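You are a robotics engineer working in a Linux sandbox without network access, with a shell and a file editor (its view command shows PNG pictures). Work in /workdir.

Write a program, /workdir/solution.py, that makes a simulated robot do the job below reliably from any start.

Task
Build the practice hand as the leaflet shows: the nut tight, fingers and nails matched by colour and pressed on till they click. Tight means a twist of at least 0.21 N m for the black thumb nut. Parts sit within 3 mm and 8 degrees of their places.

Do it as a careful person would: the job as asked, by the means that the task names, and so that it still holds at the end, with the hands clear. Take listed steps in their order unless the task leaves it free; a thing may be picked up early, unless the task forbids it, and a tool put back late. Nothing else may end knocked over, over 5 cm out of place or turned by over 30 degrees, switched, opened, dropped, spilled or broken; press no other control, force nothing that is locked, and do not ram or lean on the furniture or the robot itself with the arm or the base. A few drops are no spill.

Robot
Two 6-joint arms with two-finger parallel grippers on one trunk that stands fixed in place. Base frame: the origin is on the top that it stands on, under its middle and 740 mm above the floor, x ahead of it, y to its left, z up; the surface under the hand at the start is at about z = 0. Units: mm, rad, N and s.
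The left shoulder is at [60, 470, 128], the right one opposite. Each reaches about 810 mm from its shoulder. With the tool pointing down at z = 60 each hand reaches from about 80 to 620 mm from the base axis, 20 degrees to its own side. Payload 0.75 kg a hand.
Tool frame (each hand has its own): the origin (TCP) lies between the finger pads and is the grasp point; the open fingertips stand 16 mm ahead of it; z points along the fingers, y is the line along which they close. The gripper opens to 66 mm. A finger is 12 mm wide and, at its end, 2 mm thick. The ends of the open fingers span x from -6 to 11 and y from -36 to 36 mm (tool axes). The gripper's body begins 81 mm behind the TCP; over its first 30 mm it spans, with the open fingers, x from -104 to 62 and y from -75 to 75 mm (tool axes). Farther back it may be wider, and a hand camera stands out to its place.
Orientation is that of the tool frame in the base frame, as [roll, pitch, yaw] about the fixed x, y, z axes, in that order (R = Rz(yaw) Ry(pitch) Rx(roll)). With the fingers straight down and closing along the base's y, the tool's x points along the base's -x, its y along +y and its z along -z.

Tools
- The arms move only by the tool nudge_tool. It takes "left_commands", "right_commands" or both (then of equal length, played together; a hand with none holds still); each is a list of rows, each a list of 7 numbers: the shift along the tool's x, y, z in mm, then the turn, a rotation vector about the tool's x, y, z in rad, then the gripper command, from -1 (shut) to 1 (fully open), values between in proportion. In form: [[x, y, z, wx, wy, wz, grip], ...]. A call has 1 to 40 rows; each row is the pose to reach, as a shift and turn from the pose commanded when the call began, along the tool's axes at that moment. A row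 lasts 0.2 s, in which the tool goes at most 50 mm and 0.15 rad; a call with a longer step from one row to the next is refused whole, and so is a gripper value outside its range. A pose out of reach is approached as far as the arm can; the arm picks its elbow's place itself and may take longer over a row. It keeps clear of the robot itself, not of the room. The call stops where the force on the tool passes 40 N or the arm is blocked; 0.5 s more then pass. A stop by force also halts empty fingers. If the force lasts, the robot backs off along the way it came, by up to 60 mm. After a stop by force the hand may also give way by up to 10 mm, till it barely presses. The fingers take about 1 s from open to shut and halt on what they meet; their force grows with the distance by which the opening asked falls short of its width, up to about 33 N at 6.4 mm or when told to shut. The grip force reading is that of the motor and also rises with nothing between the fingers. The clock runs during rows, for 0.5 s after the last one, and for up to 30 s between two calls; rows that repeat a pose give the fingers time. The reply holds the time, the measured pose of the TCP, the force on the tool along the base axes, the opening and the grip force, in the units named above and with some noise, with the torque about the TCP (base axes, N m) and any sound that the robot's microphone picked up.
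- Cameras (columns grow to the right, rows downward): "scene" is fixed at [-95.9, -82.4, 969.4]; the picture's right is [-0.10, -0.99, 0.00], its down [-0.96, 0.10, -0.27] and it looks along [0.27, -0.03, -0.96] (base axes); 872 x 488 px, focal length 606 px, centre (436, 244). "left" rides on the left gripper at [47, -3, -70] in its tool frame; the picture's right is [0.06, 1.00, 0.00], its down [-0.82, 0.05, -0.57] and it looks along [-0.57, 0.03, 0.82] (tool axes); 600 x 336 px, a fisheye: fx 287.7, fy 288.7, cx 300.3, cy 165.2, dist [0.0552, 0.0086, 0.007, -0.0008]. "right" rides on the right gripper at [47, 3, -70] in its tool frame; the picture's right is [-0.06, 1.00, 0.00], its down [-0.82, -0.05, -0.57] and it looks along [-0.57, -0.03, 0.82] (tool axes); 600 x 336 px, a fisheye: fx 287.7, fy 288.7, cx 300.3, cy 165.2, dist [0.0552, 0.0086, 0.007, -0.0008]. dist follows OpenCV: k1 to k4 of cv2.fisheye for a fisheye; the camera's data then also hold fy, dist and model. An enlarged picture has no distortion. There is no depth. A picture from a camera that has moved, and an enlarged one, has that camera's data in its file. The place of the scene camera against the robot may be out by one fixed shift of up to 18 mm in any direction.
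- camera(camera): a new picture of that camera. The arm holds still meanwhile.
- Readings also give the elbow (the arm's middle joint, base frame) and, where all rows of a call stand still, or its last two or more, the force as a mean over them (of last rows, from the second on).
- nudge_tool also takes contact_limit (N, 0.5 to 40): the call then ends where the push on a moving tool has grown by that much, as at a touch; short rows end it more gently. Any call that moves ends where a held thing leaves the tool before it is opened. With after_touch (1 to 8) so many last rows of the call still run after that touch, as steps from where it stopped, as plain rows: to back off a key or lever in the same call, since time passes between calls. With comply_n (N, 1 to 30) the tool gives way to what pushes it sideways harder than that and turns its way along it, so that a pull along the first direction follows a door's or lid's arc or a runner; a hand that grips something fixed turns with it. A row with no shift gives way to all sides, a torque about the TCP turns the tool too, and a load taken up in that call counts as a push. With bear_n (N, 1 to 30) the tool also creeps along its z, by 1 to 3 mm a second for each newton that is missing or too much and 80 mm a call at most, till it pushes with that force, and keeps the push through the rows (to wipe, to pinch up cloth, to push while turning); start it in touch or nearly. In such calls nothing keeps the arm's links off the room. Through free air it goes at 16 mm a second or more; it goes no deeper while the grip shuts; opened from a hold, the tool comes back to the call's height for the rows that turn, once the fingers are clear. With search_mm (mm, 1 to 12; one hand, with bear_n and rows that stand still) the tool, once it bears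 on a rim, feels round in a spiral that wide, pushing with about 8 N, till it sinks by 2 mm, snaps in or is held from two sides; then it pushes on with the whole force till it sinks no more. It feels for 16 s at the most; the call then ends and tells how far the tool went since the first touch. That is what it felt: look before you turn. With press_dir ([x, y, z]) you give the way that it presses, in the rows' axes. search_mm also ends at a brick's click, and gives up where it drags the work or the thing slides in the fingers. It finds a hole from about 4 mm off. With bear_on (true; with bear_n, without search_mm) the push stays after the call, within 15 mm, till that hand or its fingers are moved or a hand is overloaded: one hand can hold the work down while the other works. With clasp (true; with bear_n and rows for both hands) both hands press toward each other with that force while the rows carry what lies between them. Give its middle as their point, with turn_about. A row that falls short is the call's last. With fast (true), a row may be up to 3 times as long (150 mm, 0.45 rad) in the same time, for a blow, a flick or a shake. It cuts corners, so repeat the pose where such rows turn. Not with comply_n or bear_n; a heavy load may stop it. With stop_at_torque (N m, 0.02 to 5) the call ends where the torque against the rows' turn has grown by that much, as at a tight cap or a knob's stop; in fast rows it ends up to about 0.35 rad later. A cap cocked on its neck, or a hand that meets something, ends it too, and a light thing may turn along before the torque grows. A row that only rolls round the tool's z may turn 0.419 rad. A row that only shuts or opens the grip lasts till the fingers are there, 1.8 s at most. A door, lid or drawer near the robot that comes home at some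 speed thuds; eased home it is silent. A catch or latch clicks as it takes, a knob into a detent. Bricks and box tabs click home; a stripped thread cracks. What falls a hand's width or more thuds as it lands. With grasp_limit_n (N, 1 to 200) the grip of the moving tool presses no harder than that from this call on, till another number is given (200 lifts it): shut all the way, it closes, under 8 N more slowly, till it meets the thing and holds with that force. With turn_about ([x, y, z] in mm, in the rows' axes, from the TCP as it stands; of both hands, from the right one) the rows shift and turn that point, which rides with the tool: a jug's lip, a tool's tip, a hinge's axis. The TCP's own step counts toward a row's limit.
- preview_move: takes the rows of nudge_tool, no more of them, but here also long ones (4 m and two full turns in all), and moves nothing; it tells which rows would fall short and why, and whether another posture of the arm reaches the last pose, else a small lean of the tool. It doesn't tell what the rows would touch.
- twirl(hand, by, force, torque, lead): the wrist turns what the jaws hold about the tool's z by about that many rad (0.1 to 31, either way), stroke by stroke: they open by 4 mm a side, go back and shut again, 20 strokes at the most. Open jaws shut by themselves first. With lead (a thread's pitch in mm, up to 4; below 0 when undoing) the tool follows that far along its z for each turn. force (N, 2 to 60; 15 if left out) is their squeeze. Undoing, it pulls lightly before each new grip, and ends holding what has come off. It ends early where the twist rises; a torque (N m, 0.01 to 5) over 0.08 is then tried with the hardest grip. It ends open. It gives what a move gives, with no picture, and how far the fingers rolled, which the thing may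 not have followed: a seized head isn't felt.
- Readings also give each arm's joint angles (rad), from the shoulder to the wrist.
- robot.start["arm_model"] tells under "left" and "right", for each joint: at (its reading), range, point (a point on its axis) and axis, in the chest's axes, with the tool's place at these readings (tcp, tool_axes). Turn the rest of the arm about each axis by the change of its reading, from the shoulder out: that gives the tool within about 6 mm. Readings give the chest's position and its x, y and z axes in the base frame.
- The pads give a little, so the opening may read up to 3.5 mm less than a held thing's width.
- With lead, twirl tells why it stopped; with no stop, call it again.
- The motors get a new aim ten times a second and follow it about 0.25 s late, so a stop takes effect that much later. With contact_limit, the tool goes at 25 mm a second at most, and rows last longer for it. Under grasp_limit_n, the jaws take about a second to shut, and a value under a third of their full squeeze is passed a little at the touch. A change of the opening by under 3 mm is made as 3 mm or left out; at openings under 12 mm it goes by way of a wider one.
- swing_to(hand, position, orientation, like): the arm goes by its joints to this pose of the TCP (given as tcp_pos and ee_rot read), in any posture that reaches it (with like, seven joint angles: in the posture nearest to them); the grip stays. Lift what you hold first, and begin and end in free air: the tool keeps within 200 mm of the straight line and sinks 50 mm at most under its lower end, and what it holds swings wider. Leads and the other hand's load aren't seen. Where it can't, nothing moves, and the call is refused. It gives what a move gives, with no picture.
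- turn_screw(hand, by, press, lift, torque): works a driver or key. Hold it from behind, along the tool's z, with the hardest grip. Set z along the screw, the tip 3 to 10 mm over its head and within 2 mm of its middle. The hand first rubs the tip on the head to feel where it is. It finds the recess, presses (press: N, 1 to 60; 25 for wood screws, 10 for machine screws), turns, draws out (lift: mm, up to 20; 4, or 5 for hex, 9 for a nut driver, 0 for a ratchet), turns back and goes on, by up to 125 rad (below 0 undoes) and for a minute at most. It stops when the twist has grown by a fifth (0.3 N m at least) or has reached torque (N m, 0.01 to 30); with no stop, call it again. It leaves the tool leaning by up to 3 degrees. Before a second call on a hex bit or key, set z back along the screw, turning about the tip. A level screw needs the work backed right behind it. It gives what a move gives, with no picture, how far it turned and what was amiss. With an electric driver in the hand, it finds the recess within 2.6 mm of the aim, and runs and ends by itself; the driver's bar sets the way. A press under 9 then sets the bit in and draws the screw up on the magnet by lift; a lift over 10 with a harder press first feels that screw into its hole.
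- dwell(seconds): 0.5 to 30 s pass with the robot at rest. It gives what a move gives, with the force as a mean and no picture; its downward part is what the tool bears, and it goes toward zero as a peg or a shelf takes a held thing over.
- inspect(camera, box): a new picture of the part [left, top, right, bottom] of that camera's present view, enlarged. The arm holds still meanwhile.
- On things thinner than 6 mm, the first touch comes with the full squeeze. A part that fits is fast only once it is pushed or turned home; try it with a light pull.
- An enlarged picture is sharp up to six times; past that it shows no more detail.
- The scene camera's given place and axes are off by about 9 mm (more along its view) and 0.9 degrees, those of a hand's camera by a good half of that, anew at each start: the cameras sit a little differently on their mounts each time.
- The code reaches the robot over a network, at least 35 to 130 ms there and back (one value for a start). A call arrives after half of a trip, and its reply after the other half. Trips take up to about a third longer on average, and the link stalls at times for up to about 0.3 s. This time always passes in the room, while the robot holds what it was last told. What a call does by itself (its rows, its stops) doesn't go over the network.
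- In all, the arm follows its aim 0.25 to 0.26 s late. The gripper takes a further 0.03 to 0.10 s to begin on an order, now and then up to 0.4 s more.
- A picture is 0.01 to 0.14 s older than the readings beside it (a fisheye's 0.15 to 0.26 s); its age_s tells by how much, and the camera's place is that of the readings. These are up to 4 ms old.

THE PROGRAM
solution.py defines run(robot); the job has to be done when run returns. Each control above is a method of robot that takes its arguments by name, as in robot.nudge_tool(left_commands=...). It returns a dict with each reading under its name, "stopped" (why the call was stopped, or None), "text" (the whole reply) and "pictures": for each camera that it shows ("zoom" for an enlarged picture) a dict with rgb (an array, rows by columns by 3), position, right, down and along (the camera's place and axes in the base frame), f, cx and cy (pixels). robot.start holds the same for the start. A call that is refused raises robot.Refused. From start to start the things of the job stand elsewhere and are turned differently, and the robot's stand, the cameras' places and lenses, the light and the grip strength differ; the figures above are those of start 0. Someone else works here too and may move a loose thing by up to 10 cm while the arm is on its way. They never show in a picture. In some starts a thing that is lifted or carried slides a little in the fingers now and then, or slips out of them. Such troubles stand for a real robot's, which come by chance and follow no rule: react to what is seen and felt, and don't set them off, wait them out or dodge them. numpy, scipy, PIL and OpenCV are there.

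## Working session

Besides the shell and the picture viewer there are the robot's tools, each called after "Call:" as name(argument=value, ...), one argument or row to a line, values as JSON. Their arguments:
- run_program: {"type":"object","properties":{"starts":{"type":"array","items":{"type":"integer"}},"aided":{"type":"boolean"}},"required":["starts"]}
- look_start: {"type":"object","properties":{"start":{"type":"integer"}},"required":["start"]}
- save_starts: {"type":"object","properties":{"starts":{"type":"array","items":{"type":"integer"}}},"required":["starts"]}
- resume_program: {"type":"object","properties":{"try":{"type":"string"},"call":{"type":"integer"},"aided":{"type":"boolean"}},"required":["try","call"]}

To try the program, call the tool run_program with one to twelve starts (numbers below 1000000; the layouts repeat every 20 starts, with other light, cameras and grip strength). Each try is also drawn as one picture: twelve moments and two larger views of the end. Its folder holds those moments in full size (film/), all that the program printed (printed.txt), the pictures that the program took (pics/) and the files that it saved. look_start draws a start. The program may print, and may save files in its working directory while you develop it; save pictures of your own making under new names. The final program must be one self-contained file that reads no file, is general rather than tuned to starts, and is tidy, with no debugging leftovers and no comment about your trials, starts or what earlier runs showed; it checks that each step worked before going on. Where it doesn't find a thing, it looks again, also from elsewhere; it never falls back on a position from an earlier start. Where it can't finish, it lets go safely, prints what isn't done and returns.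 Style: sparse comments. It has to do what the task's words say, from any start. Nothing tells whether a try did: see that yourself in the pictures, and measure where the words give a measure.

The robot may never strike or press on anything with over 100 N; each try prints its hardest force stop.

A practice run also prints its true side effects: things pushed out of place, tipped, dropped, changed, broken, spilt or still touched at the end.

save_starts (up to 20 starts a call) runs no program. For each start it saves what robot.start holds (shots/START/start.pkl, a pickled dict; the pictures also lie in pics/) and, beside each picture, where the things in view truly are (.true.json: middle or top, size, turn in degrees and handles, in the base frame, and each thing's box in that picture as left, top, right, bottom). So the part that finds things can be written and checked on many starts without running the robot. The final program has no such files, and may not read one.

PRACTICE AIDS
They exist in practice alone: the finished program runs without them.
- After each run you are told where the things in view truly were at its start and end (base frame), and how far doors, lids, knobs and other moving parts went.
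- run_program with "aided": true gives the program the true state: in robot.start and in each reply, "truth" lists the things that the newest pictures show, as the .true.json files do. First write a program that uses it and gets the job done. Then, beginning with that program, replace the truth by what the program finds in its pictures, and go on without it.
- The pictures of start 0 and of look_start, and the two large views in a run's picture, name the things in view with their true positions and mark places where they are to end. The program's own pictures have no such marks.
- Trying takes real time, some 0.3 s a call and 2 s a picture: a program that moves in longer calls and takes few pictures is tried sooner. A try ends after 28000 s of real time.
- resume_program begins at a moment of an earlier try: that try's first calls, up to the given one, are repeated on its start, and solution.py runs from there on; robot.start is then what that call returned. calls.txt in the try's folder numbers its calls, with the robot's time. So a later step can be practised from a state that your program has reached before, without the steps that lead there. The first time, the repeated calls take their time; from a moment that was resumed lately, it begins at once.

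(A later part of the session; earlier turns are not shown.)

Call:
run_program(
  starts=[1,2,3,5,6,7,8,11,12,13,14,15],
)

```text
start 1: the program ran to its end; ended at 2030 s after 1111 calls; force stops 0; side effects: none; picture: runs/051_start1/film.png
truly, at the start (base frame, mm): black trainer plate middle [245.0, -46.0, 44.0], turned -91.0 degrees; pink wrist block middle [135.0, 216.0, 18.0], turned -104.0 degrees; practice palm middle [294.0, 172.0, 19.0], turned -91.0 degrees; wrist washer middle [250.0, 89.0, 17.0], turned -91.0 degrees; black thumb nut middle [180.0, 90.0, 16.0], turned -91.0 degrees; practice thumb middle [296.0, -205.0, 16.0], turned 57.0 degrees; index finger middle [140.0, -209.0, 16.0], turned 23.0 degrees; middle finger middle [348.0, -219.0, 16.0], turned 7.0 degrees; ring finger middle [191.0, -212.0, 16.0], turned -9.0 degrees; little finger middle [244.0, -205.0, 16.0], turned -25.0 degrees; blue false nail middle [191.0, -308.0, 22.0], turned 57.0 degrees; green false nail middle [345.0, -310.0, 22.0], turned 23.0 degrees; yellow false nail middle [241.0, -307.0, 22.0], turned 7.0 degrees; orange false nail middle [294.0, -308.0, 22.0], turned -9.0 degrees; pink false nail middle [139.0, -306.0, 22.0], turned -25.0 degrees; hand parts board middle [247.0, -46.0, 11.0], turned -91.0 degrees
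truly, at the end (base frame, mm): black trainer plate middle [245.0, -46.0, 44.0], turned -91.0 degrees; pink wrist block middle [311.0, -48.0, 28.0], turned 89.0 degrees; practice palm middle [277.0, -39.0, 49.0], turned -91.0 degrees; wrist washer middle [329.0, -48.0, 61.0], turned -115.0 degrees; black thumb nut middle [329.0, -48.0, 69.0], turned -87.0 degrees; practice thumb middle [273.0, 18.0, 50.0], turned -91.0 degrees; index finger middle [198.0, 1.0, 50.0], turned -91.0 degrees; middle finger middle [184.0, -29.0, 50.0], turned -91.0 degrees; ring finger middle [186.0, -61.0, 50.0], turned -91.0 degrees; little finger middle [203.0, -89.0, 50.0], turned -91.0 degrees; blue false nail middle [258.0, 41.0, 54.0], turned -91.0 degrees; green false nail middle [167.0, 17.0, 54.0], turned -91.0 degrees; yellow false nail middle [147.0, -22.0, 54.0], turned -92.0 degrees; orange false nail middle [152.0, -66.0, 55.0], turned -92.0 degrees; pink false nail middle [178.0, -100.0, 54.0], turned -91.0 degrees; teal face towel middle [375.0, 419.0, 22.0], its own corners [[468.0, 491.0, 5.0], [379.0, 390.0, 3.0], [439.0, 387.0, 14.0], [277.0, 532.0, 3.0]], 24% lying open
Once more: the washer was not found.
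Once more: the washer was not found.
Once more: the washer was not found.
The practice hand is built.

start 2: the program ran to its end; ended at 1731 s after 963 calls; force stops 0; side effects: none; picture: runs/051_start2/film.png
truly, at the start (base frame, mm): black trainer plate middle [235.0, -41.0, 44.0], turned -87.0 degrees; pink wrist block middle [113.0, 193.0, 18.0], turned 176.0 degrees; practice palm middle [269.0, 180.0, 19.0], turned -87.0 degrees; wrist washer middle [231.0, 94.0, 17.0], turned -87.0 degrees; black thumb nut middle [186.0, 88.0, 16.0], turned -79.0 degrees; practice thumb middle [297.0, -196.0, 16.0], turned 61.0 degrees; index finger middle [115.0, -199.0, 16.0], turned 129.0 degrees; middle finger middle [372.0, -216.0, 16.0], turned 6.0 degrees; ring finger middle [194.0, -211.0, 16.0], turned -5.0 degrees; little finger middle [245.0, -199.0, 16.0], turned -21.0 degrees; blue false nail middle [200.0, -306.0, 22.0], turned 61.0 degrees; green false nail middle [354.0, -297.0, 22.0], turned 27.0 degrees; yellow false nail middle [250.0, -302.0, 22.0], turned 11.0 degrees; orange false nail middle [303.0, -299.0, 22.0], turned -5.0 degrees; pink false nail middle [148.0, -308.0, 22.0], turned -21.0 degrees; teal face towel middle [375.0, 419.0, 22.0], its own corners [[468.0, 492.0, 5.0], [379.0, 391.0, 3.0], [439.0, 387.0, 14.0], [277.0, 532.0, 3.0]], 24% lying open
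truly, at the end (base frame, mm): black trainer plate middle [235.0, -42.0, 44.0], turned -87.0 degrees; pink wrist block middle [301.0, -39.0, 28.0], turned 93.0 degrees; practice palm middle [267.0, -34.0, 49.0], turned -85.0 degrees; wrist washer middle [319.0, -38.0, 61.0], turned -62.0 degrees; black thumb nut middle [319.0, -38.0, 69.0], turned 145.0 degrees; practice thumb middle [257.0, 22.0, 50.0], turned -85.0 degrees; index finger middle [184.0, -2.0, 50.0], turned -86.0 degrees; middle finger middle [173.0, -34.0, 50.0], turned -83.0 degrees; ring finger middle [179.0, -64.0, 50.0], turned -86.0 degrees; little finger middle [198.0, -91.0, 50.0], turned -85.0 degrees; blue false nail middle [240.0, 43.0, 54.0], turned -85.0 degrees; green false nail middle [153.0, 11.0, 54.0], turned -86.0 degrees; yellow false nail middle [136.0, -32.0, 55.0], turned -85.0 degrees; orange false nail middle [146.0, -72.0, 54.0], turned -87.0 degrees; pink false nail middle [175.0, -105.0, 55.0], turned -85.0 degrees; teal face towel middle [375.0, 419.0, 22.0], its own corners [[468.0, 492.0, 5.0], [379.0, 391.0, 3.0], [439.0, 387.0, 14.0], [277.0, 532.0, 3.0]], 24% lying open
The practice hand is built.

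start 3: the program ran to its end; ended at 1823 s after 998 calls; force stops 0; side effects: none; picture: runs/051_start3/film.png
truly, at the start (base frame, mm): black trainer plate middle [233.0, -40.0, 44.0], turned -90.0 degrees; pink wrist block middle [84.0, 178.0, 17.0], turned 126.0 degrees; practice palm middle [277.0, 180.0, 19.0], turned -90.0 degrees; wrist washer middle [235.0, 95.0, 17.0], turned -90.0 degrees; black thumb nut middle [165.0, 95.0, 16.0], turned -90.0 degrees; practice thumb middle [287.0, -197.0, 16.0], turned 58.0 degrees; index finger middle [131.0, -205.0, 16.0], turned 24.0 degrees; middle finger middle [340.0, -210.0, 16.0], turned 8.0 degrees; ring finger middle [183.0, -207.0, 16.0], turned -8.0 degrees; little finger middle [235.0, -198.0, 16.0], turned -24.0 degrees; blue false nail middle [184.0, -302.0, 22.0], turned 58.0 degrees; green false nail middle [338.0, -302.0, 22.0], turned 24.0 degrees; yellow false nail middle [235.0, -301.0, 22.0], turned 8.0 degrees; orange false nail middle [288.0, -301.0, 22.0], turned -8.0 degrees; pink false nail middle [132.0, -302.0, 22.0], turned -24.0 degrees; teal face towel middle [375.0, 419.0, 22.0], its own corners [[468.0, 492.0, 5.0], [379.0, 391.0, 3.0], [439.0, 387.0, 14.0], [277.0, 532.0, 3.0]], 24% lying open
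truly, at the end (base frame, mm): black trainer plate middle [233.0, -40.0, 44.0], turned -90.0 degrees; pink wrist block middle [299.0, -40.0, 28.0], turned -90.0 degrees; practice palm middle [266.0, -32.0, 49.0], turned -90.0 degrees; wrist washer middle [318.0, -40.0, 61.0], turned 23.0 degrees; black thumb nut middle [317.0, -40.0, 69.0], turned -102.0 degrees; practice thumb middle [261.0, 25.0, 50.0], turned -91.0 degrees; index finger middle [186.0, 7.0, 50.0], turned -90.0 degrees; middle finger middle [173.0, -24.0, 50.0], turned -90.0 degrees; ring finger middle [175.0, -55.0, 50.0], turned -90.0 degrees; little finger middle [192.0, -83.0, 50.0], turned -90.0 degrees; blue false nail middle [246.0, 47.0, 54.0], turned -91.0 degrees; green false nail middle [155.0, 22.0, 54.0], turned -90.0 degrees; yellow false nail middle [136.0, -17.0, 56.0], turned -91.0 degrees; orange false nail middle [142.0, -60.0, 55.0], turned -92.0 degrees; pink false nail middle [168.0, -95.0, 54.0], turned -90.0 degrees; teal face towel middle [375.0, 419.0, 22.0], its own corners [[468.0, 492.0, 5.0], [379.0, 391.0, 3.0], [439.0, 387.0, 14.0], [277.0, 532.0, 3.0]], 24% lying open
Once more: the washer slipped out.
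The practice hand is built.

start 5: the program ran to its end; ended at 2063 s after 1108 calls; force stops 0; side effects: none; picture: runs/051_start5/film.png
truly, at the start (base frame, mm): black trainer plate middle [232.0, -40.0, 44.0], turned -90.0 degrees; pink wrist block middle [99.0, 229.0, 18.0], turned 35.0 degrees; practice palm middle [278.0, 180.0, 19.0], turned -90.0 degrees; wrist washer middle [235.0, 95.0, 17.0], turned -90.0 degrees; black thumb nut middle [85.0, 91.0, 10.0], turned 29.0 degrees; practice thumb middle [287.0, -197.0, 16.0], turned 58.0 degrees; index finger middle [88.0, -199.0, 14.0], turned -171.0 degrees; middle finger middle [340.0, -210.0, 16.0], turned 8.0 degrees; ring finger middle [183.0, -207.0, 16.0], turned -8.0 degrees; little finger middle [235.0, -198.0, 16.0], turned -24.0 degrees; blue false nail middle [184.0, -302.0, 22.0], turned 58.0 degrees; green false nail middle [338.0, -302.0, 22.0], turned 24.0 degrees; yellow false nail middle [235.0, -301.0, 22.0], turned 8.0 degrees; orange false nail middle [287.0, -301.0, 22.0], turned -8.0 degrees; pink false nail middle [132.0, -302.0, 22.0], turned -24.0 degrees; teal face towel middle [375.0, 419.0, 22.0], its own corners [[468.0, 491.0, 5.0], [379.0, 390.0, 3.0], [439.0, 387.0, 14.0], [277.0, 532.0, 3.0]], 24% lying open
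truly, at the end (base frame, mm): black trainer plate middle [232.0, -41.0, 44.0], turned -90.0 degrees; pink wrist block middle [299.0, -41.0, 28.0], turned -90.0 degrees; practice palm middle [265.0, -33.0, 49.0], turned -89.0 degrees; wrist washer middle [317.0, -41.0, 61.0], turned -102.0 degrees; black thumb nut middle [317.0, -41.0, 69.0], turned 152.0 degrees; practice thumb middle [258.0, 23.0, 51.0], turned -86.0 degrees; index finger middle [185.0, 5.0, 50.0], turned -89.0 degrees; middle finger middle [172.0, -25.0, 50.0], turned -89.0 degrees; ring finger middle [175.0, -57.0, 50.0], turned -90.0 degrees; little finger middle [192.0, -86.0, 50.0], turned -86.0 degrees; blue false nail middle [241.0, 45.0, 55.0], turned -88.0 degrees; green false nail middle [154.0, 20.0, 55.0], turned -90.0 degrees; yellow false nail middle [134.0, -20.0, 54.0], turned -90.0 degrees; orange false nail middle [141.0, -63.0, 54.0], turned -90.0 degrees; pink false nail middle [169.0, -100.0, 54.0], turned -86.0 degrees; teal face towel middle [375.0, 419.0, 22.0], its own corners [[468.0, 491.0, 5.0], [379.0, 390.0, 3.0], [439.0, 387.0, 14.0], [277.0, 532.0, 3.0]], 24% lying open
The practice hand is built.

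start 6: the program ran to its end; ended at 1905 s after 990 calls; force stops 0; side effects: none; picture: runs/051_start6/film.png
truly, at the start (base frame, mm): black trainer plate middle [236.0, -40.0, 44.0], turned -90.0 degrees; pink wrist block middle [92.0, 230.0, 17.0], turned -131.0 degrees; practice palm middle [320.0, 198.0, 19.0], turned 177.0 degrees; wrist washer middle [239.0, 95.0, 17.0], turned -90.0 degrees; black thumb nut middle [169.0, 95.0, 16.0], turned -90.0 degrees; practice thumb middle [290.0, -198.0, 16.0], turned 58.0 degrees; index finger middle [135.0, -205.0, 16.0], turned 24.0 degrees; middle finger middle [343.0, -211.0, 16.0], turned 8.0 degrees; ring finger middle [186.0, -207.0, 16.0], turned -8.0 degrees; little finger middle [238.0, -199.0, 16.0], turned -24.0 degrees; blue false nail middle [187.0, -302.0, 22.0], turned 58.0 degrees; green false nail middle [341.0, -302.0, 22.0], turned 24.0 degrees; yellow false nail middle [238.0, -301.0, 22.0], turned 8.0 degrees; orange false nail middle [291.0, -301.0, 22.0], turned -8.0 degrees; pink false nail middle [135.0, -302.0, 22.0], turned -24.0 degrees; teal face towel middle [375.0, 419.0, 22.0], its own corners [[468.0, 491.0, 5.0], [379.0, 390.0, 3.0], [439.0, 387.0, 14.0], [277.0, 532.0, 3.0]], 24% lying open
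truly, at the end (base frame, mm): black trainer plate middle [237.0, -41.0, 44.0], turned -90.0 degrees; pink wrist block middle [302.0, -42.0, 28.0], turned 90.0 degrees; practice palm middle [270.0, -34.0, 49.0], turned -90.0 degrees; wrist washer middle [321.0, -42.0, 61.0], turned -113.0 degrees; black thumb nut middle [321.0, -42.0, 69.0], turned 50.0 degrees; practice thumb middle [264.0, 23.0, 50.0], turned -90.0 degrees; index finger middle [189.0, 4.0, 50.0], turned -90.0 degrees; middle finger middle [176.0, -26.0, 50.0], turned -90.0 degrees; ring finger middle [179.0, -58.0, 50.0], turned -90.0 degrees; little finger middle [196.0, -86.0, 50.0], turned -89.0 degrees; blue false nail middle [249.0, 45.0, 55.0], turned -90.0 degrees; green false nail middle [159.0, 20.0, 54.0], turned -91.0 degrees; yellow false nail middle [139.0, -20.0, 55.0], turned -91.0 degrees; orange false nail middle [145.0, -64.0, 55.0], turned -91.0 degrees; pink false nail middle [172.0, -98.0, 55.0], turned -89.0 degrees; teal face towel middle [375.0, 419.0, 22.0], its own corners [[468.0, 491.0, 5.0], [379.0, 390.0, 3.0], [439.0, 387.0, 14.0], [277.0, 532.0, 3.0]], 24% lying open
The practice hand is built.

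start 7: the program ran to its end; ended at 1854 s after 995 calls; force stops 0; side effects: none; picture: runs/051_start7/film.png
truly, at the start (base frame, mm): black trainer plate middle [233.0, -40.0, 44.0], turned -90.0 degrees; pink wrist block middle [117.0, 233.0, 18.0], turned -83.0 degrees; practice palm middle [274.0, 190.0, 19.0], turned 100.0 degrees; wrist washer middle [235.0, 95.0, 17.0], turned -90.0 degrees; black thumb nut middle [150.0, 91.0, 16.0], turned -149.0 degrees; practice thumb middle [287.0, -197.0, 16.0], turned 58.0 degrees; index finger middle [113.0, -222.0, 16.0], turned -177.0 degrees; middle finger middle [340.0, -210.0, 16.0], turned 8.0 degrees; ring finger middle [183.0, -207.0, 16.0], turned -8.0 degrees; little finger middle [235.0, -198.0, 16.0], turned -24.0 degrees; blue false nail middle [184.0, -302.0, 22.0], turned 58.0 degrees; green false nail middle [338.0, -302.0, 22.0], turned 24.0 degrees; yellow false nail middle [235.0, -301.0, 22.0], turned 8.0 degrees; orange false nail middle [288.0, -301.0, 22.0], turned -8.0 degrees; pink false nail middle [132.0, -302.0, 22.0], turned -24.0 degrees; teal face towel middle [375.0, 419.0, 22.0], its own corners [[468.0, 492.0, 5.0], [379.0, 391.0, 3.0], [439.0, 387.0, 14.0], [277.0, 532.0, 3.0]], 24% lying open
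truly, at the end (base frame, mm): black trainer plate middle [232.0, -41.0, 44.0], turned -90.0 degrees; pink wrist block middle [298.0, -41.0, 28.0], turned 89.0 degrees; practice palm middle [265.0, -34.0, 49.0], turned -89.0 degrees; wrist washer middle [316.0, -42.0, 61.0], turned -67.0 degrees; black thumb nut middle [317.0, -42.0, 69.0], turned -132.0 degrees; practice thumb middle [259.0, 22.0, 50.0], turned -89.0 degrees; index finger middle [184.0, 3.0, 50.0], turned -89.0 degrees; middle finger middle [171.0, -27.0, 50.0], turned -90.0 degrees; ring finger middle [174.0, -59.0, 50.0], turned -89.0 degrees; little finger middle [191.0, -86.0, 50.0], turned -91.0 degrees; blue false nail middle [243.0, 44.0, 56.0], turned -89.0 degrees; green false nail middle [153.0, 18.0, 54.0], turned -91.0 degrees; yellow false nail middle [134.0, -21.0, 55.0], turned -90.0 degrees; orange false nail middle [140.0, -65.0, 54.0], turned -91.0 degrees; pink false nail middle [167.0, -98.0, 54.0], turned -91.0 degrees; teal face towel middle [375.0, 419.0, 22.0], its own corners [[468.0, 492.0, 5.0], [379.0, 391.0, 3.0], [439.0, 387.0, 14.0], [277.0, 532.0, 3.0]], 24% lying open
The practice hand is built.

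start 8: the program ran to its end; ended at 1825 s after 936 calls; force stops 0; side effects: none; picture: runs/051_start8/film.png
truly, at the start (base frame, mm): black trainer plate middle [240.0, -56.0, 44.0], turned -91.0 degrees; pink wrist block middle [35.0, 208.0, 10.0], turned 123.0 degrees; practice palm middle [296.0, 199.0, 19.0], turned 63.0 degrees; wrist washer middle [244.0, 79.0, 17.0], turned -91.0 degrees; black thumb nut middle [136.0, 82.0, 16.0], turned 139.0 degrees; practice thumb middle [292.0, -214.0, 16.0], turned 57.0 degrees; index finger middle [136.0, -220.0, 16.0], turned 23.0 degrees; middle finger middle [344.0, -227.0, 16.0], turned 7.0 degrees; ring finger middle [187.0, -222.0, 16.0], turned -9.0 degrees; little finger middle [240.0, -214.0, 16.0], turned -25.0 degrees; blue false nail middle [187.0, -317.0, 22.0], turned 57.0 degrees; green false nail middle [341.0, -319.0, 22.0], turned 23.0 degrees; yellow false nail middle [238.0, -316.0, 22.0], turned 7.0 degrees; orange false nail middle [291.0, -317.0, 22.0], turned -9.0 degrees; pink false nail middle [135.0, -316.0, 22.0], turned -25.0 degrees; teal face towel middle [375.0, 419.0, 22.0], its own corners [[468.0, 492.0, 5.0], [379.0, 391.0, 3.0], [439.0, 387.0, 14.0], [277.0, 532.0, 3.0]], 24% lying open
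truly, at the end (base frame, mm): black trainer plate middle [239.0, -57.0, 44.0], turned -91.0 degrees; pink wrist block middle [305.0, -57.0, 28.0], turned -91.0 degrees; practice palm middle [272.0, -49.0, 49.0], turned -91.0 degrees; wrist washer middle [323.0, -58.0, 61.0], turned -89.0 degrees; black thumb nut middle [323.0, -58.0, 69.0], turned 29.0 degrees; practice thumb middle [267.0, 8.0, 50.0], turned -91.0 degrees; index finger middle [193.0, -9.0, 50.0], turned -91.0 degrees; middle finger middle [179.0, -39.0, 50.0], turned -91.0 degrees; ring finger middle [181.0, -71.0, 50.0], turned -91.0 degrees; little finger middle [197.0, -99.0, 50.0], turned -91.0 degrees; blue false nail middle [252.0, 31.0, 54.0], turned -91.0 degrees; green false nail middle [162.0, 7.0, 54.0], turned -92.0 degrees; yellow false nail middle [142.0, -32.0, 54.0], turned -91.0 degrees; orange false nail middle [147.0, -76.0, 54.0], turned -91.0 degrees; pink false nail middle [172.0, -111.0, 54.0], turned -93.0 degrees; teal face towel middle [375.0, 419.0, 22.0], its own corners [[468.0, 492.0, 5.0], [379.0, 391.0, 3.0], [439.0, 387.0, 14.0], [277.0, 532.0, 3.0]], 24% lying open
Once more: the pink block has shifted in the jaws.
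The practice hand is built.

start 11: the program ran to its end; ended at 1859 s after 1004 calls; force stops 0; side effects: none; picture: runs/051_start11/film.png
truly, at the start (base frame, mm): black trainer plate middle [239.0, -59.0, 44.0], turned -89.0 degrees; pink wrist block middle [131.0, 217.0, 18.0], turned 77.0 degrees; practice palm middle [257.0, 196.0, 19.0], turned -4.0 degrees; wrist washer middle [238.0, 76.0, 17.0], turned -89.0 degrees; black thumb nut middle [106.0, 64.0, 16.0], turned -91.0 degrees; practice thumb middle [296.0, -215.0, 16.0], turned 59.0 degrees; index finger middle [107.0, -211.0, 16.0], turned -94.0 degrees; middle finger middle [349.0, -226.0, 16.0], turned 9.0 degrees; ring finger middle [192.0, -227.0, 16.0], turned -7.0 degrees; little finger middle [244.0, -217.0, 16.0], turned -23.0 degrees; blue false nail middle [196.0, -322.0, 22.0], turned 59.0 degrees; green false nail middle [350.0, -318.0, 22.0], turned 25.0 degrees; yellow false nail middle [246.0, -319.0, 22.0], turned 9.0 degrees; orange false nail middle [299.0, -318.0, 22.0], turned -7.0 degrees; pink false nail middle [144.0, -323.0, 22.0], turned -23.0 degrees; teal face towel middle [375.0, 419.0, 22.0], its own corners [[468.0, 492.0, 5.0], [379.0, 391.0, 3.0], [439.0, 387.0, 14.0], [277.0, 532.0, 3.0]], 24% lying open
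truly, at the end (base frame, mm): black trainer plate middle [239.0, -59.0, 44.0], turned -89.0 degrees; pink wrist block middle [305.0, -58.0, 28.0], turned -89.0 degrees; practice palm middle [272.0, -50.0, 49.0], turned -89.0 degrees; wrist washer middle [324.0, -57.0, 61.0], turned -93.0 degrees; black thumb nut middle [323.0, -57.0, 69.0], turned 66.0 degrees; practice thumb middle [265.0, 6.0, 50.0], turned -89.0 degrees; index finger middle [191.0, -14.0, 50.0], turned -88.0 degrees; middle finger middle [179.0, -44.0, 50.0], turned -89.0 degrees; ring finger middle [182.0, -76.0, 50.0], turned -89.0 degrees; little finger middle [200.0, -104.0, 50.0], turned -87.0 degrees; blue false nail middle [249.0, 28.0, 55.0], turned -89.0 degrees; green false nail middle [160.0, 0.0, 54.0], turned -88.0 degrees; yellow false nail middle [142.0, -39.0, 54.0], turned -89.0 degrees; orange false nail middle [149.0, -82.0, 54.0], turned -89.0 degrees; pink false nail middle [176.0, -117.0, 54.0], turned -87.0 degrees; teal face towel middle [375.0, 419.0, 22.0], its own corners [[468.0, 492.0, 5.0], [379.0, 391.0, 3.0], [439.0, 387.0, 14.0], [277.0, 532.0, 3.0]], 24% lying open
The practice hand is built.

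start 12: the program ran to its end; ended at 1778 s after 943 calls; force stops 0; side effects: none; picture: runs/051_start12/film.png
truly, at the start (base frame, mm): black trainer plate middle [245.0, -57.0, 44.0], turned -89.0 degrees; pink wrist block middle [153.0, 234.0, 18.0], turned -48.0 degrees; practice palm middle [288.0, 164.0, 19.0], turned -89.0 degrees; wrist washer middle [246.0, 78.0, 17.0], turned -89.0 degrees; black thumb nut middle [176.0, 78.0, 16.0], turned -89.0 degrees; practice thumb middle [301.0, -213.0, 16.0], turned 59.0 degrees; index finger middle [146.0, -223.0, 16.0], turned 25.0 degrees; middle finger middle [354.0, -225.0, 16.0], turned 9.0 degrees; ring finger middle [197.0, -224.0, 16.0], turned -7.0 degrees; little finger middle [249.0, -215.0, 16.0], turned -23.0 degrees; blue false nail middle [200.0, -319.0, 22.0], turned 59.0 degrees; green false nail middle [354.0, -317.0, 22.0], turned 25.0 degrees; yellow false nail middle [250.0, -317.0, 22.0], turned 9.0 degrees; orange false nail middle [303.0, -316.0, 22.0], turned -7.0 degrees; pink false nail middle [148.0, -319.0, 22.0], turned -23.0 degrees; teal face towel middle [375.0, 419.0, 22.0], its own corners [[468.0, 492.0, 5.0], [379.0, 391.0, 3.0], [439.0, 387.0, 14.0], [277.0, 532.0, 3.0]], 24% lying open
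truly, at the end (base frame, mm): black trainer plate middle [245.0, -57.0, 44.0], turned -89.0 degrees; pink wrist block middle [312.0, -56.0, 28.0], turned 91.0 degrees; practice palm middle [278.0, -48.0, 49.0], turned -89.0 degrees; wrist washer middle [330.0, -56.0, 61.0], turned -88.0 degrees; black thumb nut middle [330.0, -56.0, 69.0], turned 8.0 degrees; practice thumb middle [272.0, 8.0, 50.0], turned -89.0 degrees; index finger middle [197.0, -11.0, 50.0], turned -88.0 degrees; middle finger middle [185.0, -41.0, 50.0], turned -89.0 degrees; ring finger middle [188.0, -73.0, 50.0], turned -88.0 degrees; little finger middle [205.0, -100.0, 50.0], turned -89.0 degrees; blue false nail middle [256.0, 31.0, 55.0], turned -89.0 degrees; green false nail middle [166.0, 3.0, 54.0], turned -88.0 degrees; yellow false nail middle [147.0, -35.0, 54.0], turned -90.0 degrees; orange false nail middle [154.0, -80.0, 54.0], turned -88.0 degrees; pink false nail middle [181.0, -113.0, 56.0], turned -90.0 degrees; teal face towel middle [375.0, 419.0, 22.0], its own corners [[468.0, 492.0, 5.0], [379.0, 391.0, 3.0], [439.0, 387.0, 14.0], [277.0, 532.0, 3.0]], 24% lying open
The practice hand is built.

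start 13: the program ran to its end; ended at 1880 s after 973 calls; force stops 0; side effects: none; picture: runs/051_start13/film.png
truly, at the start (base frame, mm): black trainer plate middle [240.0, -55.0, 44.0], turned -91.0 degrees; pink wrist block middle [54.0, 176.0, 10.0], turned -52.0 degrees; practice palm middle [287.0, 165.0, 19.0], turned -91.0 degrees; wrist washer middle [244.0, 80.0, 17.0], turned -91.0 degrees; black thumb nut middle [117.0, 86.0, 16.0], turned -116.0 degrees; practice thumb middle [293.0, -212.0, 16.0], turned 57.0 degrees; index finger middle [137.0, -219.0, 16.0], turned 23.0 degrees; middle finger middle [346.0, -226.0, 16.0], turned 7.0 degrees; ring finger middle [189.0, -221.0, 16.0], turned -9.0 degrees; little finger middle [241.0, -213.0, 16.0], turned -25.0 degrees; blue false nail middle [189.0, -317.0, 22.0], turned 57.0 degrees; green false nail middle [343.0, -317.0, 22.0], turned 23.0 degrees; yellow false nail middle [240.0, -315.0, 22.0], turned 7.0 degrees; orange false nail middle [293.0, -316.0, 22.0], turned -9.0 degrees; pink false nail middle [137.0, -316.0, 22.0], turned -25.0 degrees; teal face towel middle [375.0, 419.0, 22.0], its own corners [[468.0, 491.0, 5.0], [379.0, 390.0, 3.0], [439.0, 387.0, 14.0], [277.0, 532.0, 3.0]], 24% lying open
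truly, at the end (base frame, mm): black trainer plate middle [240.0, -56.0, 44.0], turned -91.0 degrees; pink wrist block middle [305.0, -57.0, 28.0], turned 89.0 degrees; practice palm middle [273.0, -49.0, 49.0], turned -91.0 degrees; wrist washer middle [324.0, -57.0, 61.0], turned -101.0 degrees; black thumb nut middle [324.0, -57.0, 69.0], turned -52.0 degrees; practice thumb middle [269.0, 9.0, 50.0], turned -94.0 degrees; index finger middle [193.0, -9.0, 50.0], turned -90.0 degrees; middle finger middle [179.0, -39.0, 50.0], turned -91.0 degrees; ring finger middle [182.0, -70.0, 50.0], turned -91.0 degrees; little finger middle [198.0, -99.0, 50.0], turned -90.0 degrees; blue false nail middle [255.0, 32.0, 55.0], turned -95.0 degrees; green false nail middle [162.0, 6.0, 55.0], turned -90.0 degrees; yellow false nail middle [142.0, -32.0, 55.0], turned -92.0 degrees; orange false nail middle [148.0, -76.0, 54.0], turned -92.0 degrees; pink false nail middle [173.0, -111.0, 54.0], turned -90.0 degrees; teal face towel middle [375.0, 419.0, 22.0], its own corners [[468.0, 491.0, 5.0], [379.0, 390.0, 3.0], [439.0, 387.0, 14.0], [277.0, 532.0, 3.0]], 24% lying open
The practice hand is built.

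start 14: the program ran to its end; ended at 1705 s after 1000 calls; force stops 0; side effects: none; picture: runs/051_start14/film.png
truly, at the start (base frame, mm): black trainer plate middle [241.0, -55.0, 44.0], turned -89.0 degrees; pink wrist block middle [118.0, 167.0, 18.0], turned -168.0 degrees; practice palm middle [323.0, 165.0, 19.0], turned -92.0 degrees; wrist washer middle [240.0, 80.0, 17.0], turned -89.0 degrees; black thumb nut middle [170.0, 78.0, 16.0], turned -89.0 degrees; practice thumb middle [299.0, -211.0, 16.0], turned 59.0 degrees; index finger middle [117.0, -205.0, 16.0], turned 102.0 degrees; middle finger middle [352.0, -223.0, 16.0], turned 9.0 degrees; ring finger middle [195.0, -223.0, 16.0], turned -7.0 degrees; little finger middle [247.0, -213.0, 16.0], turned -23.0 degrees; blue false nail middle [199.0, -319.0, 22.0], turned 59.0 degrees; green false nail middle [353.0, -314.0, 22.0], turned 25.0 degrees; yellow false nail middle [249.0, -316.0, 22.0], turned 9.0 degrees; orange false nail middle [302.0, -314.0, 22.0], turned -7.0 degrees; pink false nail middle [147.0, -319.0, 22.0], turned -23.0 degrees; teal face towel middle [375.0, 419.0, 22.0], its own corners [[468.0, 491.0, 5.0], [379.0, 390.0, 3.0], [439.0, 387.0, 14.0], [277.0, 532.0, 3.0]], 24% lying open
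truly, at the end (base frame, mm): black trainer plate middle [241.0, -56.0, 44.0], turned -89.0 degrees; pink wrist block middle [307.0, -55.0, 28.0], turned 91.0 degrees; practice palm middle [274.0, -47.0, 49.0], turned -89.0 degrees; wrist washer middle [325.0, -54.0, 61.0], turned -67.0 degrees; black thumb nut middle [325.0, -54.0, 69.0], turned 69.0 degrees; practice thumb middle [268.0, 9.0, 50.0], turned -89.0 degrees; index finger middle [193.0, -10.0, 50.0], turned -89.0 degrees; middle finger middle [180.0, -40.0, 50.0], turned -89.0 degrees; ring finger middle [184.0, -72.0, 50.0], turned -89.0 degrees; little finger middle [201.0, -99.0, 50.0], turned -90.0 degrees; blue false nail middle [252.0, 31.0, 54.0], turned -89.0 degrees; green false nail middle [162.0, 5.0, 55.0], turned -89.0 degrees; yellow false nail middle [143.0, -34.0, 54.0], turned -91.0 degrees; orange false nail middle [150.0, -78.0, 54.0], turned -90.0 degrees; pink false nail middle [177.0, -112.0, 54.0], turned -89.0 degrees; teal face towel middle [375.0, 419.0, 22.0], its own corners [[468.0, 491.0, 5.0], [379.0, 390.0, 3.0], [439.0, 387.0, 14.0], [277.0, 532.0, 3.0]], 24% lying open
Once more: the washer has shifted in the jaws.
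Once more: the thumb nut has shifted in the jaws.
The practice hand is built.

start 15: the program ran to its end; ended at 1829 s after 981 calls; force stops 0; side effects: none; picture: runs/051_start15/film.png
truly, at the start (base frame, mm): black trainer plate middle [243.0, -35.0, 44.0], turned -90.0 degrees; pink wrist block middle [189.0, 222.0, 18.0], turned -167.0 degrees; practice palm middle [312.0, 200.0, 19.0], turned 97.0 degrees; wrist washer middle [245.0, 100.0, 17.0], turned -90.0 degrees; black thumb nut middle [175.0, 99.0, 16.0], turned -90.0 degrees; practice thumb middle [298.0, -192.0, 16.0], turned 58.0 degrees; index finger middle [143.0, -201.0, 16.0], turned 24.0 degrees; middle finger middle [351.0, -205.0, 16.0], turned 8.0 degrees; ring finger middle [194.0, -203.0, 16.0], turned -8.0 degrees; little finger middle [246.0, -194.0, 16.0], turned -24.0 degrees; blue false nail middle [196.0, -298.0, 22.0], turned 58.0 degrees; green false nail middle [350.0, -297.0, 22.0], turned 24.0 degrees; yellow false nail middle [246.0, -296.0, 22.0], turned 8.0 degrees; orange false nail middle [299.0, -296.0, 22.0], turned -8.0 degrees; pink false nail middle [144.0, -298.0, 22.0], turned -24.0 degrees; teal face towel middle [375.0, 419.0, 22.0], its own corners [[468.0, 491.0, 5.0], [379.0, 390.0, 3.0], [439.0, 387.0, 14.0], [277.0, 532.0, 3.0]], 24% lying open
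truly, at the end (base frame, mm): black trainer plate middle [243.0, -36.0, 44.0], turned -90.0 degrees; pink wrist block middle [309.0, -36.0, 28.0], turned -90.0 degrees; practice palm middle [276.0, -29.0, 49.0], turned -88.0 degrees; wrist washer middle [327.0, -36.0, 61.0], turned -113.0 degrees; black thumb nut middle [327.0, -36.0, 69.0], turned -129.0 degrees; practice thumb middle [269.0, 28.0, 51.0], turned -91.0 degrees; index finger middle [194.0, 6.0, 50.0], turned -88.0 degrees; middle finger middle [182.0, -24.0, 50.0], turned -88.0 degrees; ring finger middle [186.0, -56.0, 50.0], turned -88.0 degrees; little finger middle [204.0, -83.0, 50.0], turned -88.0 degrees; blue false nail middle [253.0, 51.0, 55.0], turned -90.0 degrees; green false nail middle [163.0, 20.0, 55.0], turned -89.0 degrees; yellow false nail middle [145.0, -19.0, 54.0], turned -88.0 degrees; orange false nail middle [152.0, -63.0, 54.0], turned -88.0 degrees; pink false nail middle [180.0, -96.0, 54.0], turned -88.0 degrees; teal face towel middle [375.0, 419.0, 22.0], its own corners [[468.0, 491.0, 5.0], [379.0, 390.0, 3.0], [439.0, 387.0, 14.0], [277.0, 532.0, 3.0]], 24% lying open
Once more: the yellow finger slipped out.
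The practice hand is built.
```

```bash
cd /workdir/runs; ls -d 051_*; ls 051_start1; for s in 1 2 3 5 6 7 8 11 12 13 14 15; do echo "--- $s"; grep -E "^tighten|EXC|put_back|STOP" 051_start$s/notes.txt | grep -v "torque" | cut -c1-220; done
```

```text
051_start1
051_start11
051_start12
051_start13
051_start14
051_start15
051_start2
051_start3
051_start5
051_start6
051_start7
051_start8
calls.txt
film
film.png
log.pkl
notes.txt
ov
pics
printed.txt
solution.py
st_blue_finger.pkl
st_blue_nail.pkl
st_end.pkl
st_green_finger.pkl
st_green_nail.pkl
st_orange_finger.pkl
st_orange_nail.pkl
st_palm.pkl
st_pink_block.pkl
st_pink_finger.pkl
st_pink_nail.pkl
st_screw.pkl
st_thumb_nut.pkl
st_washer.pkl
st_yellow_finger.pkl
st_yellow_nail.pkl
--- 1
EXC pick Trouble('the washer was not found') call 194 tips [array([306.46, 420.79, 236.35]), array([275.52,  -6.11, 120.97])]
EXC pick Trouble('the washer was not found') call 231 tips [array([306.46, 420.79, 236.35]), array([274.45,  -5.62, 120.88])]
EXC pick Trouble('the washer was not found') call 270 tips [array([306.46, 420.79, 236.35]), array([274.9 ,  -5.36, 120.77])]
tighten 0.11 friction 0.07500000000000001 [ 0.15  0.15  0.13  0.12  0.16  0.2   0.16  0.19  0.17  0.12  0.23  0.14  0.15  0.13  0.15  0.13  0.18  0.16  0.17  0.17  0.15  0.18  0.12  0.03  0.03 -0.01]
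tighten 0.355 friction 0.07500000000000001 [0.26 0.27 0.27 0.35 0.35 0.43 0.43 0.03]
--- 2
tighten 0.345 friction 0.07 [-0.07 -0.03  0.14  0.13  0.27  0.27  0.31  0.31  0.29  0.36  0.41  0.4   0.43  0.03]
--- 3
STOP 167 nudge_tool stopped in row 3 (left hand): the held thing left the tool; the commanded pose is now the measured one
EXC insert Slip('the washer slipped out') call 167 tips [array([320.98, -27.48,  90.07]), array([ 306.92, -419.47,  232.63])]
tighten 0.29 friction 0.065 [ 0.21  0.23  0.21  0.28  0.26  0.32  0.35  0.33  0.28  0.3   0.28  0.24  0.2   0.19  0.18  0.1   0.07  0.04  0.08  0.    0.1   0.17  0.29  0.35  0.36 -0.08]
--- 5
tighten 0.125 friction 0.06 [ 0.2   0.08  0.15  0.16  0.14  0.15  0.13  0.1   0.12  0.12  0.12  0.1   0.13  0.16  0.14  0.17  0.08  0.05  0.03  0.04  0.11  0.17  0.17  0.2   0.17 -0.03]
tighten 0.245 friction 0.06 [0.21 0.19 0.17 0.2  0.17 0.2  0.2  0.19 0.15 0.16 0.14 0.08 0.05 0.06 0.11 0.2  0.15 0.24 0.23 0.24 0.22 0.24 0.27 0.26 0.35 0.05]
tighten 0.37 friction 0.06 [ 0.29  0.36  0.33  0.39  0.37  0.35  0.28  0.33  0.3   0.29  0.16  0.23  0.13  0.15  0.14 -0.03  0.03  0.11  0.25  0.29  0.4   0.39  0.47 -0.03]
--- 6
tighten 0.35 friction 0.07 [ 0.08  0.03 -0.01  0.13  0.26  0.3   0.33  0.3   0.36  0.36  0.42  0.37  0.47 -0.02]
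--- 7
tighten 0.36 friction 0.03 [ 0.14  0.    0.    0.17  0.16  0.32  0.24  0.36  0.3   0.32  0.38  0.4  -0.03]
--- 8
EXC insert Trouble('the pink block has shifted in the jaws') call 57 tips [array([338.2 , -53.95,  92.65]), array([ 306.34, -420.06,  232.43])]
put_back pink block [-3.25 -0.18 -5.47 -0.14 -2.62  0.83]
tighten 0.365 friction 0.06 [ 0.07  0.02  0.01  0.1   0.21  0.19  0.18  0.23  0.2   0.27  0.31  0.32  0.31  0.31  0.34  0.37  0.3   0.36  0.43  0.42 -0.05]
--- 11
tighten 0.35 friction 0.065 [0.22 0.25 0.26 0.25 0.29 0.29 0.33 0.34 0.35 0.34 0.35 0.25 0.22 0.23 0.23 0.17 0.14 0.14 0.01 0.16 0.23 0.32 0.39 0.38 0.45 0.1 ]
--- 12
tighten 0.34 friction 0.06 [0.31 0.32 0.36 0.4  0.4  0.04]
--- 13
tighten 0.33999999999999997 friction 0.07 [0.05 0.07 0.03 0.18 0.25 0.31 0.4  0.42 0.09]
--- 14
EXC insert Trouble('the washer has shifted in the jaws') call 161 tips [array([327.8 , -54.54,  87.98]), array([ 308.34, -420.1 ,  231.22])]
put_back washer [ 3.51  0.08 -1.11 -3.5   0.45 -0.7 ]
EXC insert Trouble('the thumb nut has shifted in the jaws') call 252 tips [array([326.35, -53.66,  90.91]), array([ 308.34, -420.1 ,  231.22])]
put_back thumb nut [-0.44  0.35 -3.99 -6.24 -5.46  7.76]
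tighten 0.22 friction 0.08 [ 0.18  0.19  0.19  0.21  0.23  0.26  0.25  0.29  0.28  0.27  0.33  0.2   0.24  0.21  0.16  0.17  0.16  0.07 -0.01  0.02 -0.13  0.01  0.17  0.24  0.36 -0.02]
tighten 0.32499999999999996 friction 0.08 [ 0.25  0.32  0.35  0.31  0.31  0.27  0.25  0.24  0.17  0.21  0.11  0.13  0.03  0.05 -0.06  0.06  0.1   0.2   0.35  0.35  0.37  0.38  0.34  0.39  0.42  0.03]
--- 15
tighten 0.345 friction 0.045 [ 0.08  0.01 -0.04  0.11  0.23  0.37  0.41  0.01]
STOP 469 nudge_tool stopped in row 5 (right hand): the held thing left the tool; the commanded pose is now the measured one
EXC measure_parent Slip('the yellow finger slipped out') call 469 tips [array([306.13, 420.64, 231.68]), array([ 332.4 , -195.53,   96.88])]
```

```bash
cd /workdir/runs; for s in 1 2 3 5 6 7 8 11 12 13 14 15; do echo "--- $s clicks: $(grep -cE 'heard:.*(snap|click)' 051_start$s/notes.txt)  pressed: $(grep -E '^pressed' 051_start$s/notes.txt | awk '{print $4}' | tr '\n' ' ') plug: $(grep -E '^plug' 051_start$s/notes.txt | awk '{print substr($2,1,1)}' | tr -d '\n')"; grep -E "heard" 051_start$s/notes.txt | sed 's/.*heard:/heard:/' | cut -c1-90 | sort | uniq -c; done; cat 051_start1/printed.txt; tail -5 051_start1/calls.txt
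```

```text
--- 1 clicks: 10  pressed: True True True True True True True True True  plug: TTTTTTTTTT
     10 heard: snap
--- 2 clicks: 10  pressed: True True True True True True True True True True  plug: TTTTTTTTFTT
     10 heard: snap
--- 3 clicks: 10  pressed: True True True True True True True True  plug: TTTTTTTTTT
     10 heard: snap
--- 5 clicks: 10  pressed: True True True True True True True True True True  plug: TTTTTTTTTT
      1 heard: pop
     10 heard: snap
--- 6 clicks: 10  pressed: True True True True True True True True True  plug: TTTTTFTTTTT
     10 heard: snap
--- 7 clicks: 10  pressed: True True True True True True True True True True  plug: TTTTTTTTTT
     10 heard: snap
--- 8 clicks: 10  pressed: True True True True True True  plug: TTTTTTTTTT
     10 heard: snap
--- 11 clicks: 10  pressed: True True True True True True True True  plug: TTTTTTTTTT
     10 heard: snap
--- 12 clicks: 10  pressed: True True True True True True True True True True  plug: TTTTTTTTTT
     10 heard: snap
--- 13 clicks: 10  pressed: True True True True True True True True True  plug: TTTTTTTTTT
     10 heard: snap
--- 14 clicks: 10  pressed: True True True True True True True  plug: TTTTTTTTTT
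     10 heard: snap
--- 15 clicks: 10  pressed: True True True True True True True True True True  plug: TTTTTFTTTTT
      1 heard: pop
     10 heard: snap
Once more: the washer was not found.
Once more: the washer was not found.
Once more: the washer was not found.
The practice hand is built.
1107 2019.3 s nudge_tool
1108 2020.9 s nudge_tool
1109 2027.3 s nudge_tool
1110 2028.4 s nudge_tool
1111 2029.6 s nudge_tool
```

```bash
cd /workdir/runs; for s in 5 15; do echo "--- $s"; grep -nE "heard|^==|^plug|^pressed|^offset|^picked" 051_start$s/notes.txt | cut -c1-200 | grep -B6 -A8 "pop"; done
```

```text
--- 5
404:offset pink finger [-0.41  0.1   0.49 -0.44  3.6   3.89] clicked False
410:  # 776 nudge_tool heard: snap
412:pressed pink finger True place [196.7  -68.96  43.52]
415:offset pink finger [ 0.03 -0.1   0.03 -0.94  0.41  3.96] clicked True
416:== blue_nail call 782 cpu 75 wall 2546 [ 0.52  0.01  0.19  0.29 -0.16 -0.22] [ 0.01 -0.4  -0.57  0.25  0.08 -0.05]
429:picked blue nail width 14.1 tip in part [ 0.98 -0.24  0.99] tilt 2.6 camera x 1.0
433:  # 810 nudge_tool heard: pop
449:plug True [ 0.65  1.19  1.06  0.14 -1.08  0.47]
452:offset blue nail [ 0.51  1.15 -1.27  0.54 -0.29  0.59] clicked False
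455:  # 851 nudge_tool heard: snap
457:pressed blue nail True place [238.05  44.18  54.93]
460:offset blue nail [-0.16  1.24 -0.33 -1.84 -2.52  0.86] clicked True
461:== green_nail call 857 cpu 90 wall 2967 [ 0.52  0.01  0.19  0.29 -0.16 -0.22] [-0.01 -0.39 -0.59  0.27  0.09 -0.08]
474:picked green nail width 13.9 tip in part [ 0.27 -0.09  0.93] tilt 1.8 camera x 1.0
488:plug True [ 0.42  0.06  2.41  0.5  -1.28 -0.15]
--- 15
386:  # 644 nudge_tool heard: snap
388:pressed pink finger True place [204.   -81.86  42.21]
391:offset pink finger [-0.39  0.53  0.46 -0.44 -0.84  1.01] clicked True
392:== blue_nail call 650 cpu 82 wall 1934 [-0.09 -0.2   0.07  0.31 -0.15 -0.14] [-0.12  0.26 -0.48  0.19  0.11 -0.05]
404:picked blue nail width 14.0 tip in part [-1.89 -0.01  1.94] tilt 1.0 camera x 1.0
421:plug False [ 0.1   0.92  4.96  0.04 -0.42  0.37]
422:  # 694 nudge_tool heard: pop
434:plug True [-0.96 -0.4   3.51 -0.28 -4.45  0.06]
437:offset blue nail [-1.01 -0.23  1.37  0.02 -3.75  0.09] clicked False
445:  # 728 nudge_tool heard: snap
447:pressed blue nail True place [241.96  35.8   53.91]
450:offset blue nail [-0.13 -0.29  0.22 -1.36 -1.91  0.93] clicked True
451:== green_nail call 734 cpu 102 wall 2421 [-0.09 -0.2   0.07  0.31 -0.15 -0.14] [-0.12  0.28 -0.36  0.2   0.12  0.05]
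463:picked green nail width 14.0 tip in part [-0.91  0.02  1.69] tilt 0.3 camera x 1.0
477:plug True [ 0.15 -0.05  2.75  0.43  1.2  -0.93]
```

```bash
cd /workdir/runs; sed -n '/^== washer/,/^== thumb_nut/p' 051_start1/notes.txt | grep -v "  settle\|sink" | cut -c1-200 | head -120
```

```text
== washer call 134 cpu 14 wall 329 [-0.13  0.32  0.35  0.23 -0.17 -0.02] [ 0.55  0.12 -0.55  0.34  0.19 -0.24]
  ov- search washer floor 16 (array([ 155.13, -159.06,   18.26]), 20.8, 6.8, 0.52, False)
  grip left -2.26 [-1.82 -3.15 17.72] 3 -60
  grip right 0.89 [-3.15 -1.82 17.72] 3 -30
  grip right 0.89 [-3.15 -1.82 17.72] 3 -30
  ov19 search washer floor 17 None
  ov20 search washer floor 8 None
  ov21 search washer floor 0 None
  ov22 search washer floor 17 None
  ov23 search washer floor 8 None
  ov24 search washer floor 0 None
  ov- search washer floor 16 None
  ov- search washer floor 8 None
  ov25 search washer floor 16 None
  ov26 search washer floor 8 None
  ov27 search washer floor 54 None
  ov28 search washer floor 16 (array([ 360.24, -228.71,   16.95]), 5.0, 26.6, 0.46, False)
  ov29 search washer floor 8 None
  ov30 search washer floor 54 None
  ov31 search washer floor 16 None
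  ov32 search washer floor 8 (array([ 208.05, -220.65,   10.97]), 9.5, 34.5, 0.55, False)
  ov33 search washer floor 54 None
  ov34 search washer floor 16 (array([ 361.82, -230.55,   14.94]), 0.9, 34.4, 0.61, False)
  grip right -1.06 [-2.63  1.52 17.79] 10 30
  ov35 search washer floor 14 None
  ov36 search washer floor 8 None
  ov37 search washer floor 0 None
  ov38 search washer floor 14 None
  ov39 search washer floor 8 None
  ov40 search washer floor 0 None
  ov- search washer floor 16 None
  ov- search washer floor 8 None
  ov41 search washer floor 16 None
  ov42 search washer floor 8 None
  ov43 search washer floor 54 None
  ov44 search washer floor 16 None
  ov45 search washer floor 8 None
  ov46 search washer floor 54 None
  ov47 search washer floor 16 (array([ 154.75, -214.96,   13.57]), 10.0, 34.4, 0.49, False)
  ov48 search washer floor 8 (array([ 207.82, -220.58,   10.3 ]), 6.3, 37.9, 0.55, False)
  ov49 search washer floor 54 None
  ov50 search washer floor 16 (array([ 204.66, -218.74,   14.49]), -6.2, 23.9, 0.47, False)
  ov51 search washer floor 8 None
  ov52 search washer floor 54 None
  ov53 search washer floor 16 None
  ov54 search washer floor 8 None
  ov55 search washer floor 54 None
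  ov56 search washer floor 16 None
  ov57 search washer floor 8 None
  ov58 search washer floor 54 None
  ov59 search washer floor 16 None
  ov60 search washer floor 8 None
  ov61 search washer floor 54 None
  ov62 search washer floor 16 None
  ov63 search washer floor 8 None
  ov64 search washer floor 54 None
EXC pick Trouble('the washer was not found') call 194 tips [array([306.46, 420.79, 236.35]), array([275.52,  -6.11, 120.97])]
  ov- search washer floor 16 (array([ 155.59, -159.09,   17.33]), -2.3, 9.9, 0.58, False)
  grip left -2.27 [-3.15 -1.82 17.72] 3 -30
  grip right 0.86 [-0.    3.63 17.72] 3 90
  grip right 0.86 [-0.    3.63 17.72] 3 90
  ov65 search washer floor 16 None
  ov66 search washer floor 8 None
  ov67 search washer floor 0 None
  ov68 search washer floor 16 None
  ov69 search washer floor 8 None
  ov70 search washer floor 0 (array([ 152.75, -161.73,   -1.19]), -12.3, 13.8, 0.46, False)
  ov- search washer floor 16 None
  ov- search washer floor 8 None
  ov71 search washer floor 16 None
  ov72 search washer floor 8 None
  ov73 search washer floor 54 None
  ov74 search washer floor 16 (array([ 360.68, -229.01,   18.08]), 3.5, 31.1, 0.54, False)
  ov75 search washer floor 8 None
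  ov76 search washer floor 54 None
  ov77 search washer floor 16 None
  ov78 search washer floor 8 (array([ 208.21, -220.62,   11.09]), 6.0, 32.3, 0.53, False)
  ov79 search washer floor 54 None
  ov80 search washer floor 16 (array([ 362.83, -231.24,   11.88]), 7.7, 29.5, 0.51, False)
  ov81 search washer floor 8 (array([ 363.9 , -232.25,    8.39]), 1.9, 29.8, 0.51, False)
  ov82 search washer floor 54 None
  ov83 search washer floor 16 None
  ov84 search washer floor 8 None
  ov85 search washer floor 54 None
  ov86 search washer floor 16 None
  ov87 search washer floor 8 None
  ov88 search washer floor 54 None
  ov89 search washer floor 16 None
  ov90 search washer floor 8 None
  ov91 search washer floor 54 None
  ov92 search washer floor 16 None
  ov93 search washer floor 8 None
  ov94 search washer floor 54 None
EXC pick Trouble('the washer was not found') call 231 tips [array([306.46, 420.79, 236.35]), array([274.45,  -5.62, 120.88])]
  ov- search washer floor 16 (array([ 155.65, -158.96,   16.4 ]), -0.6, 4.6, 0.45, False)
  ov- search washer floor 8 (array([ 157.49, -158.75,   10.44]), 19.9, 5.7, 0.52, False)
  grip left -2.25 [-3.15 -1.82 17.72] 3 -30
  grip right 0.9 [-3.15 -1.82 17.72] 3 -30
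  grip right 0.9 [-3.15 -1.82 17.72] 3 -30
  ov95 search washer floor 9 None
  ov96 search washer floor 16 None
  ov97 search washer floor 0 None
  ov98 search washer floor 9 None
  ov99 search washer floor 16 None
  ov100 search washer floor 0 None
  ov- search washer floor 16 None
  ov- search washer floor 8 None
  ov101 search washer floor 16 None
  ov102 search washer floor 8 None
  ov103 search washer floor 54 None
  ov104 search washer floor 16 (array([ 360.82, -228.94,   16.92]), 2.2, 30.7, 0.47, False)
  ov105 search washer floor 8 None
  ov106 search washer floor 54 None
  ov107 search washer floor 16 None
  ov108 search washer floor 8 (array([ 207.78, -220.59,   11.21]), 5.2, 34.7, 0.56, False)
  ov109 search washer floor 54 None
  ov110 search washer floor 16 (array([ 362.07, -231.11,   12.93]), 2.6, 33.6, 0.55, False)
  ov111 search washer floor 8 (array([ 362.77, -231.79,   10.61]), 3.1, 33.1, 0.55, False)
  ov112 search washer floor 54 None
  ov113 search washer floor 16 None
```

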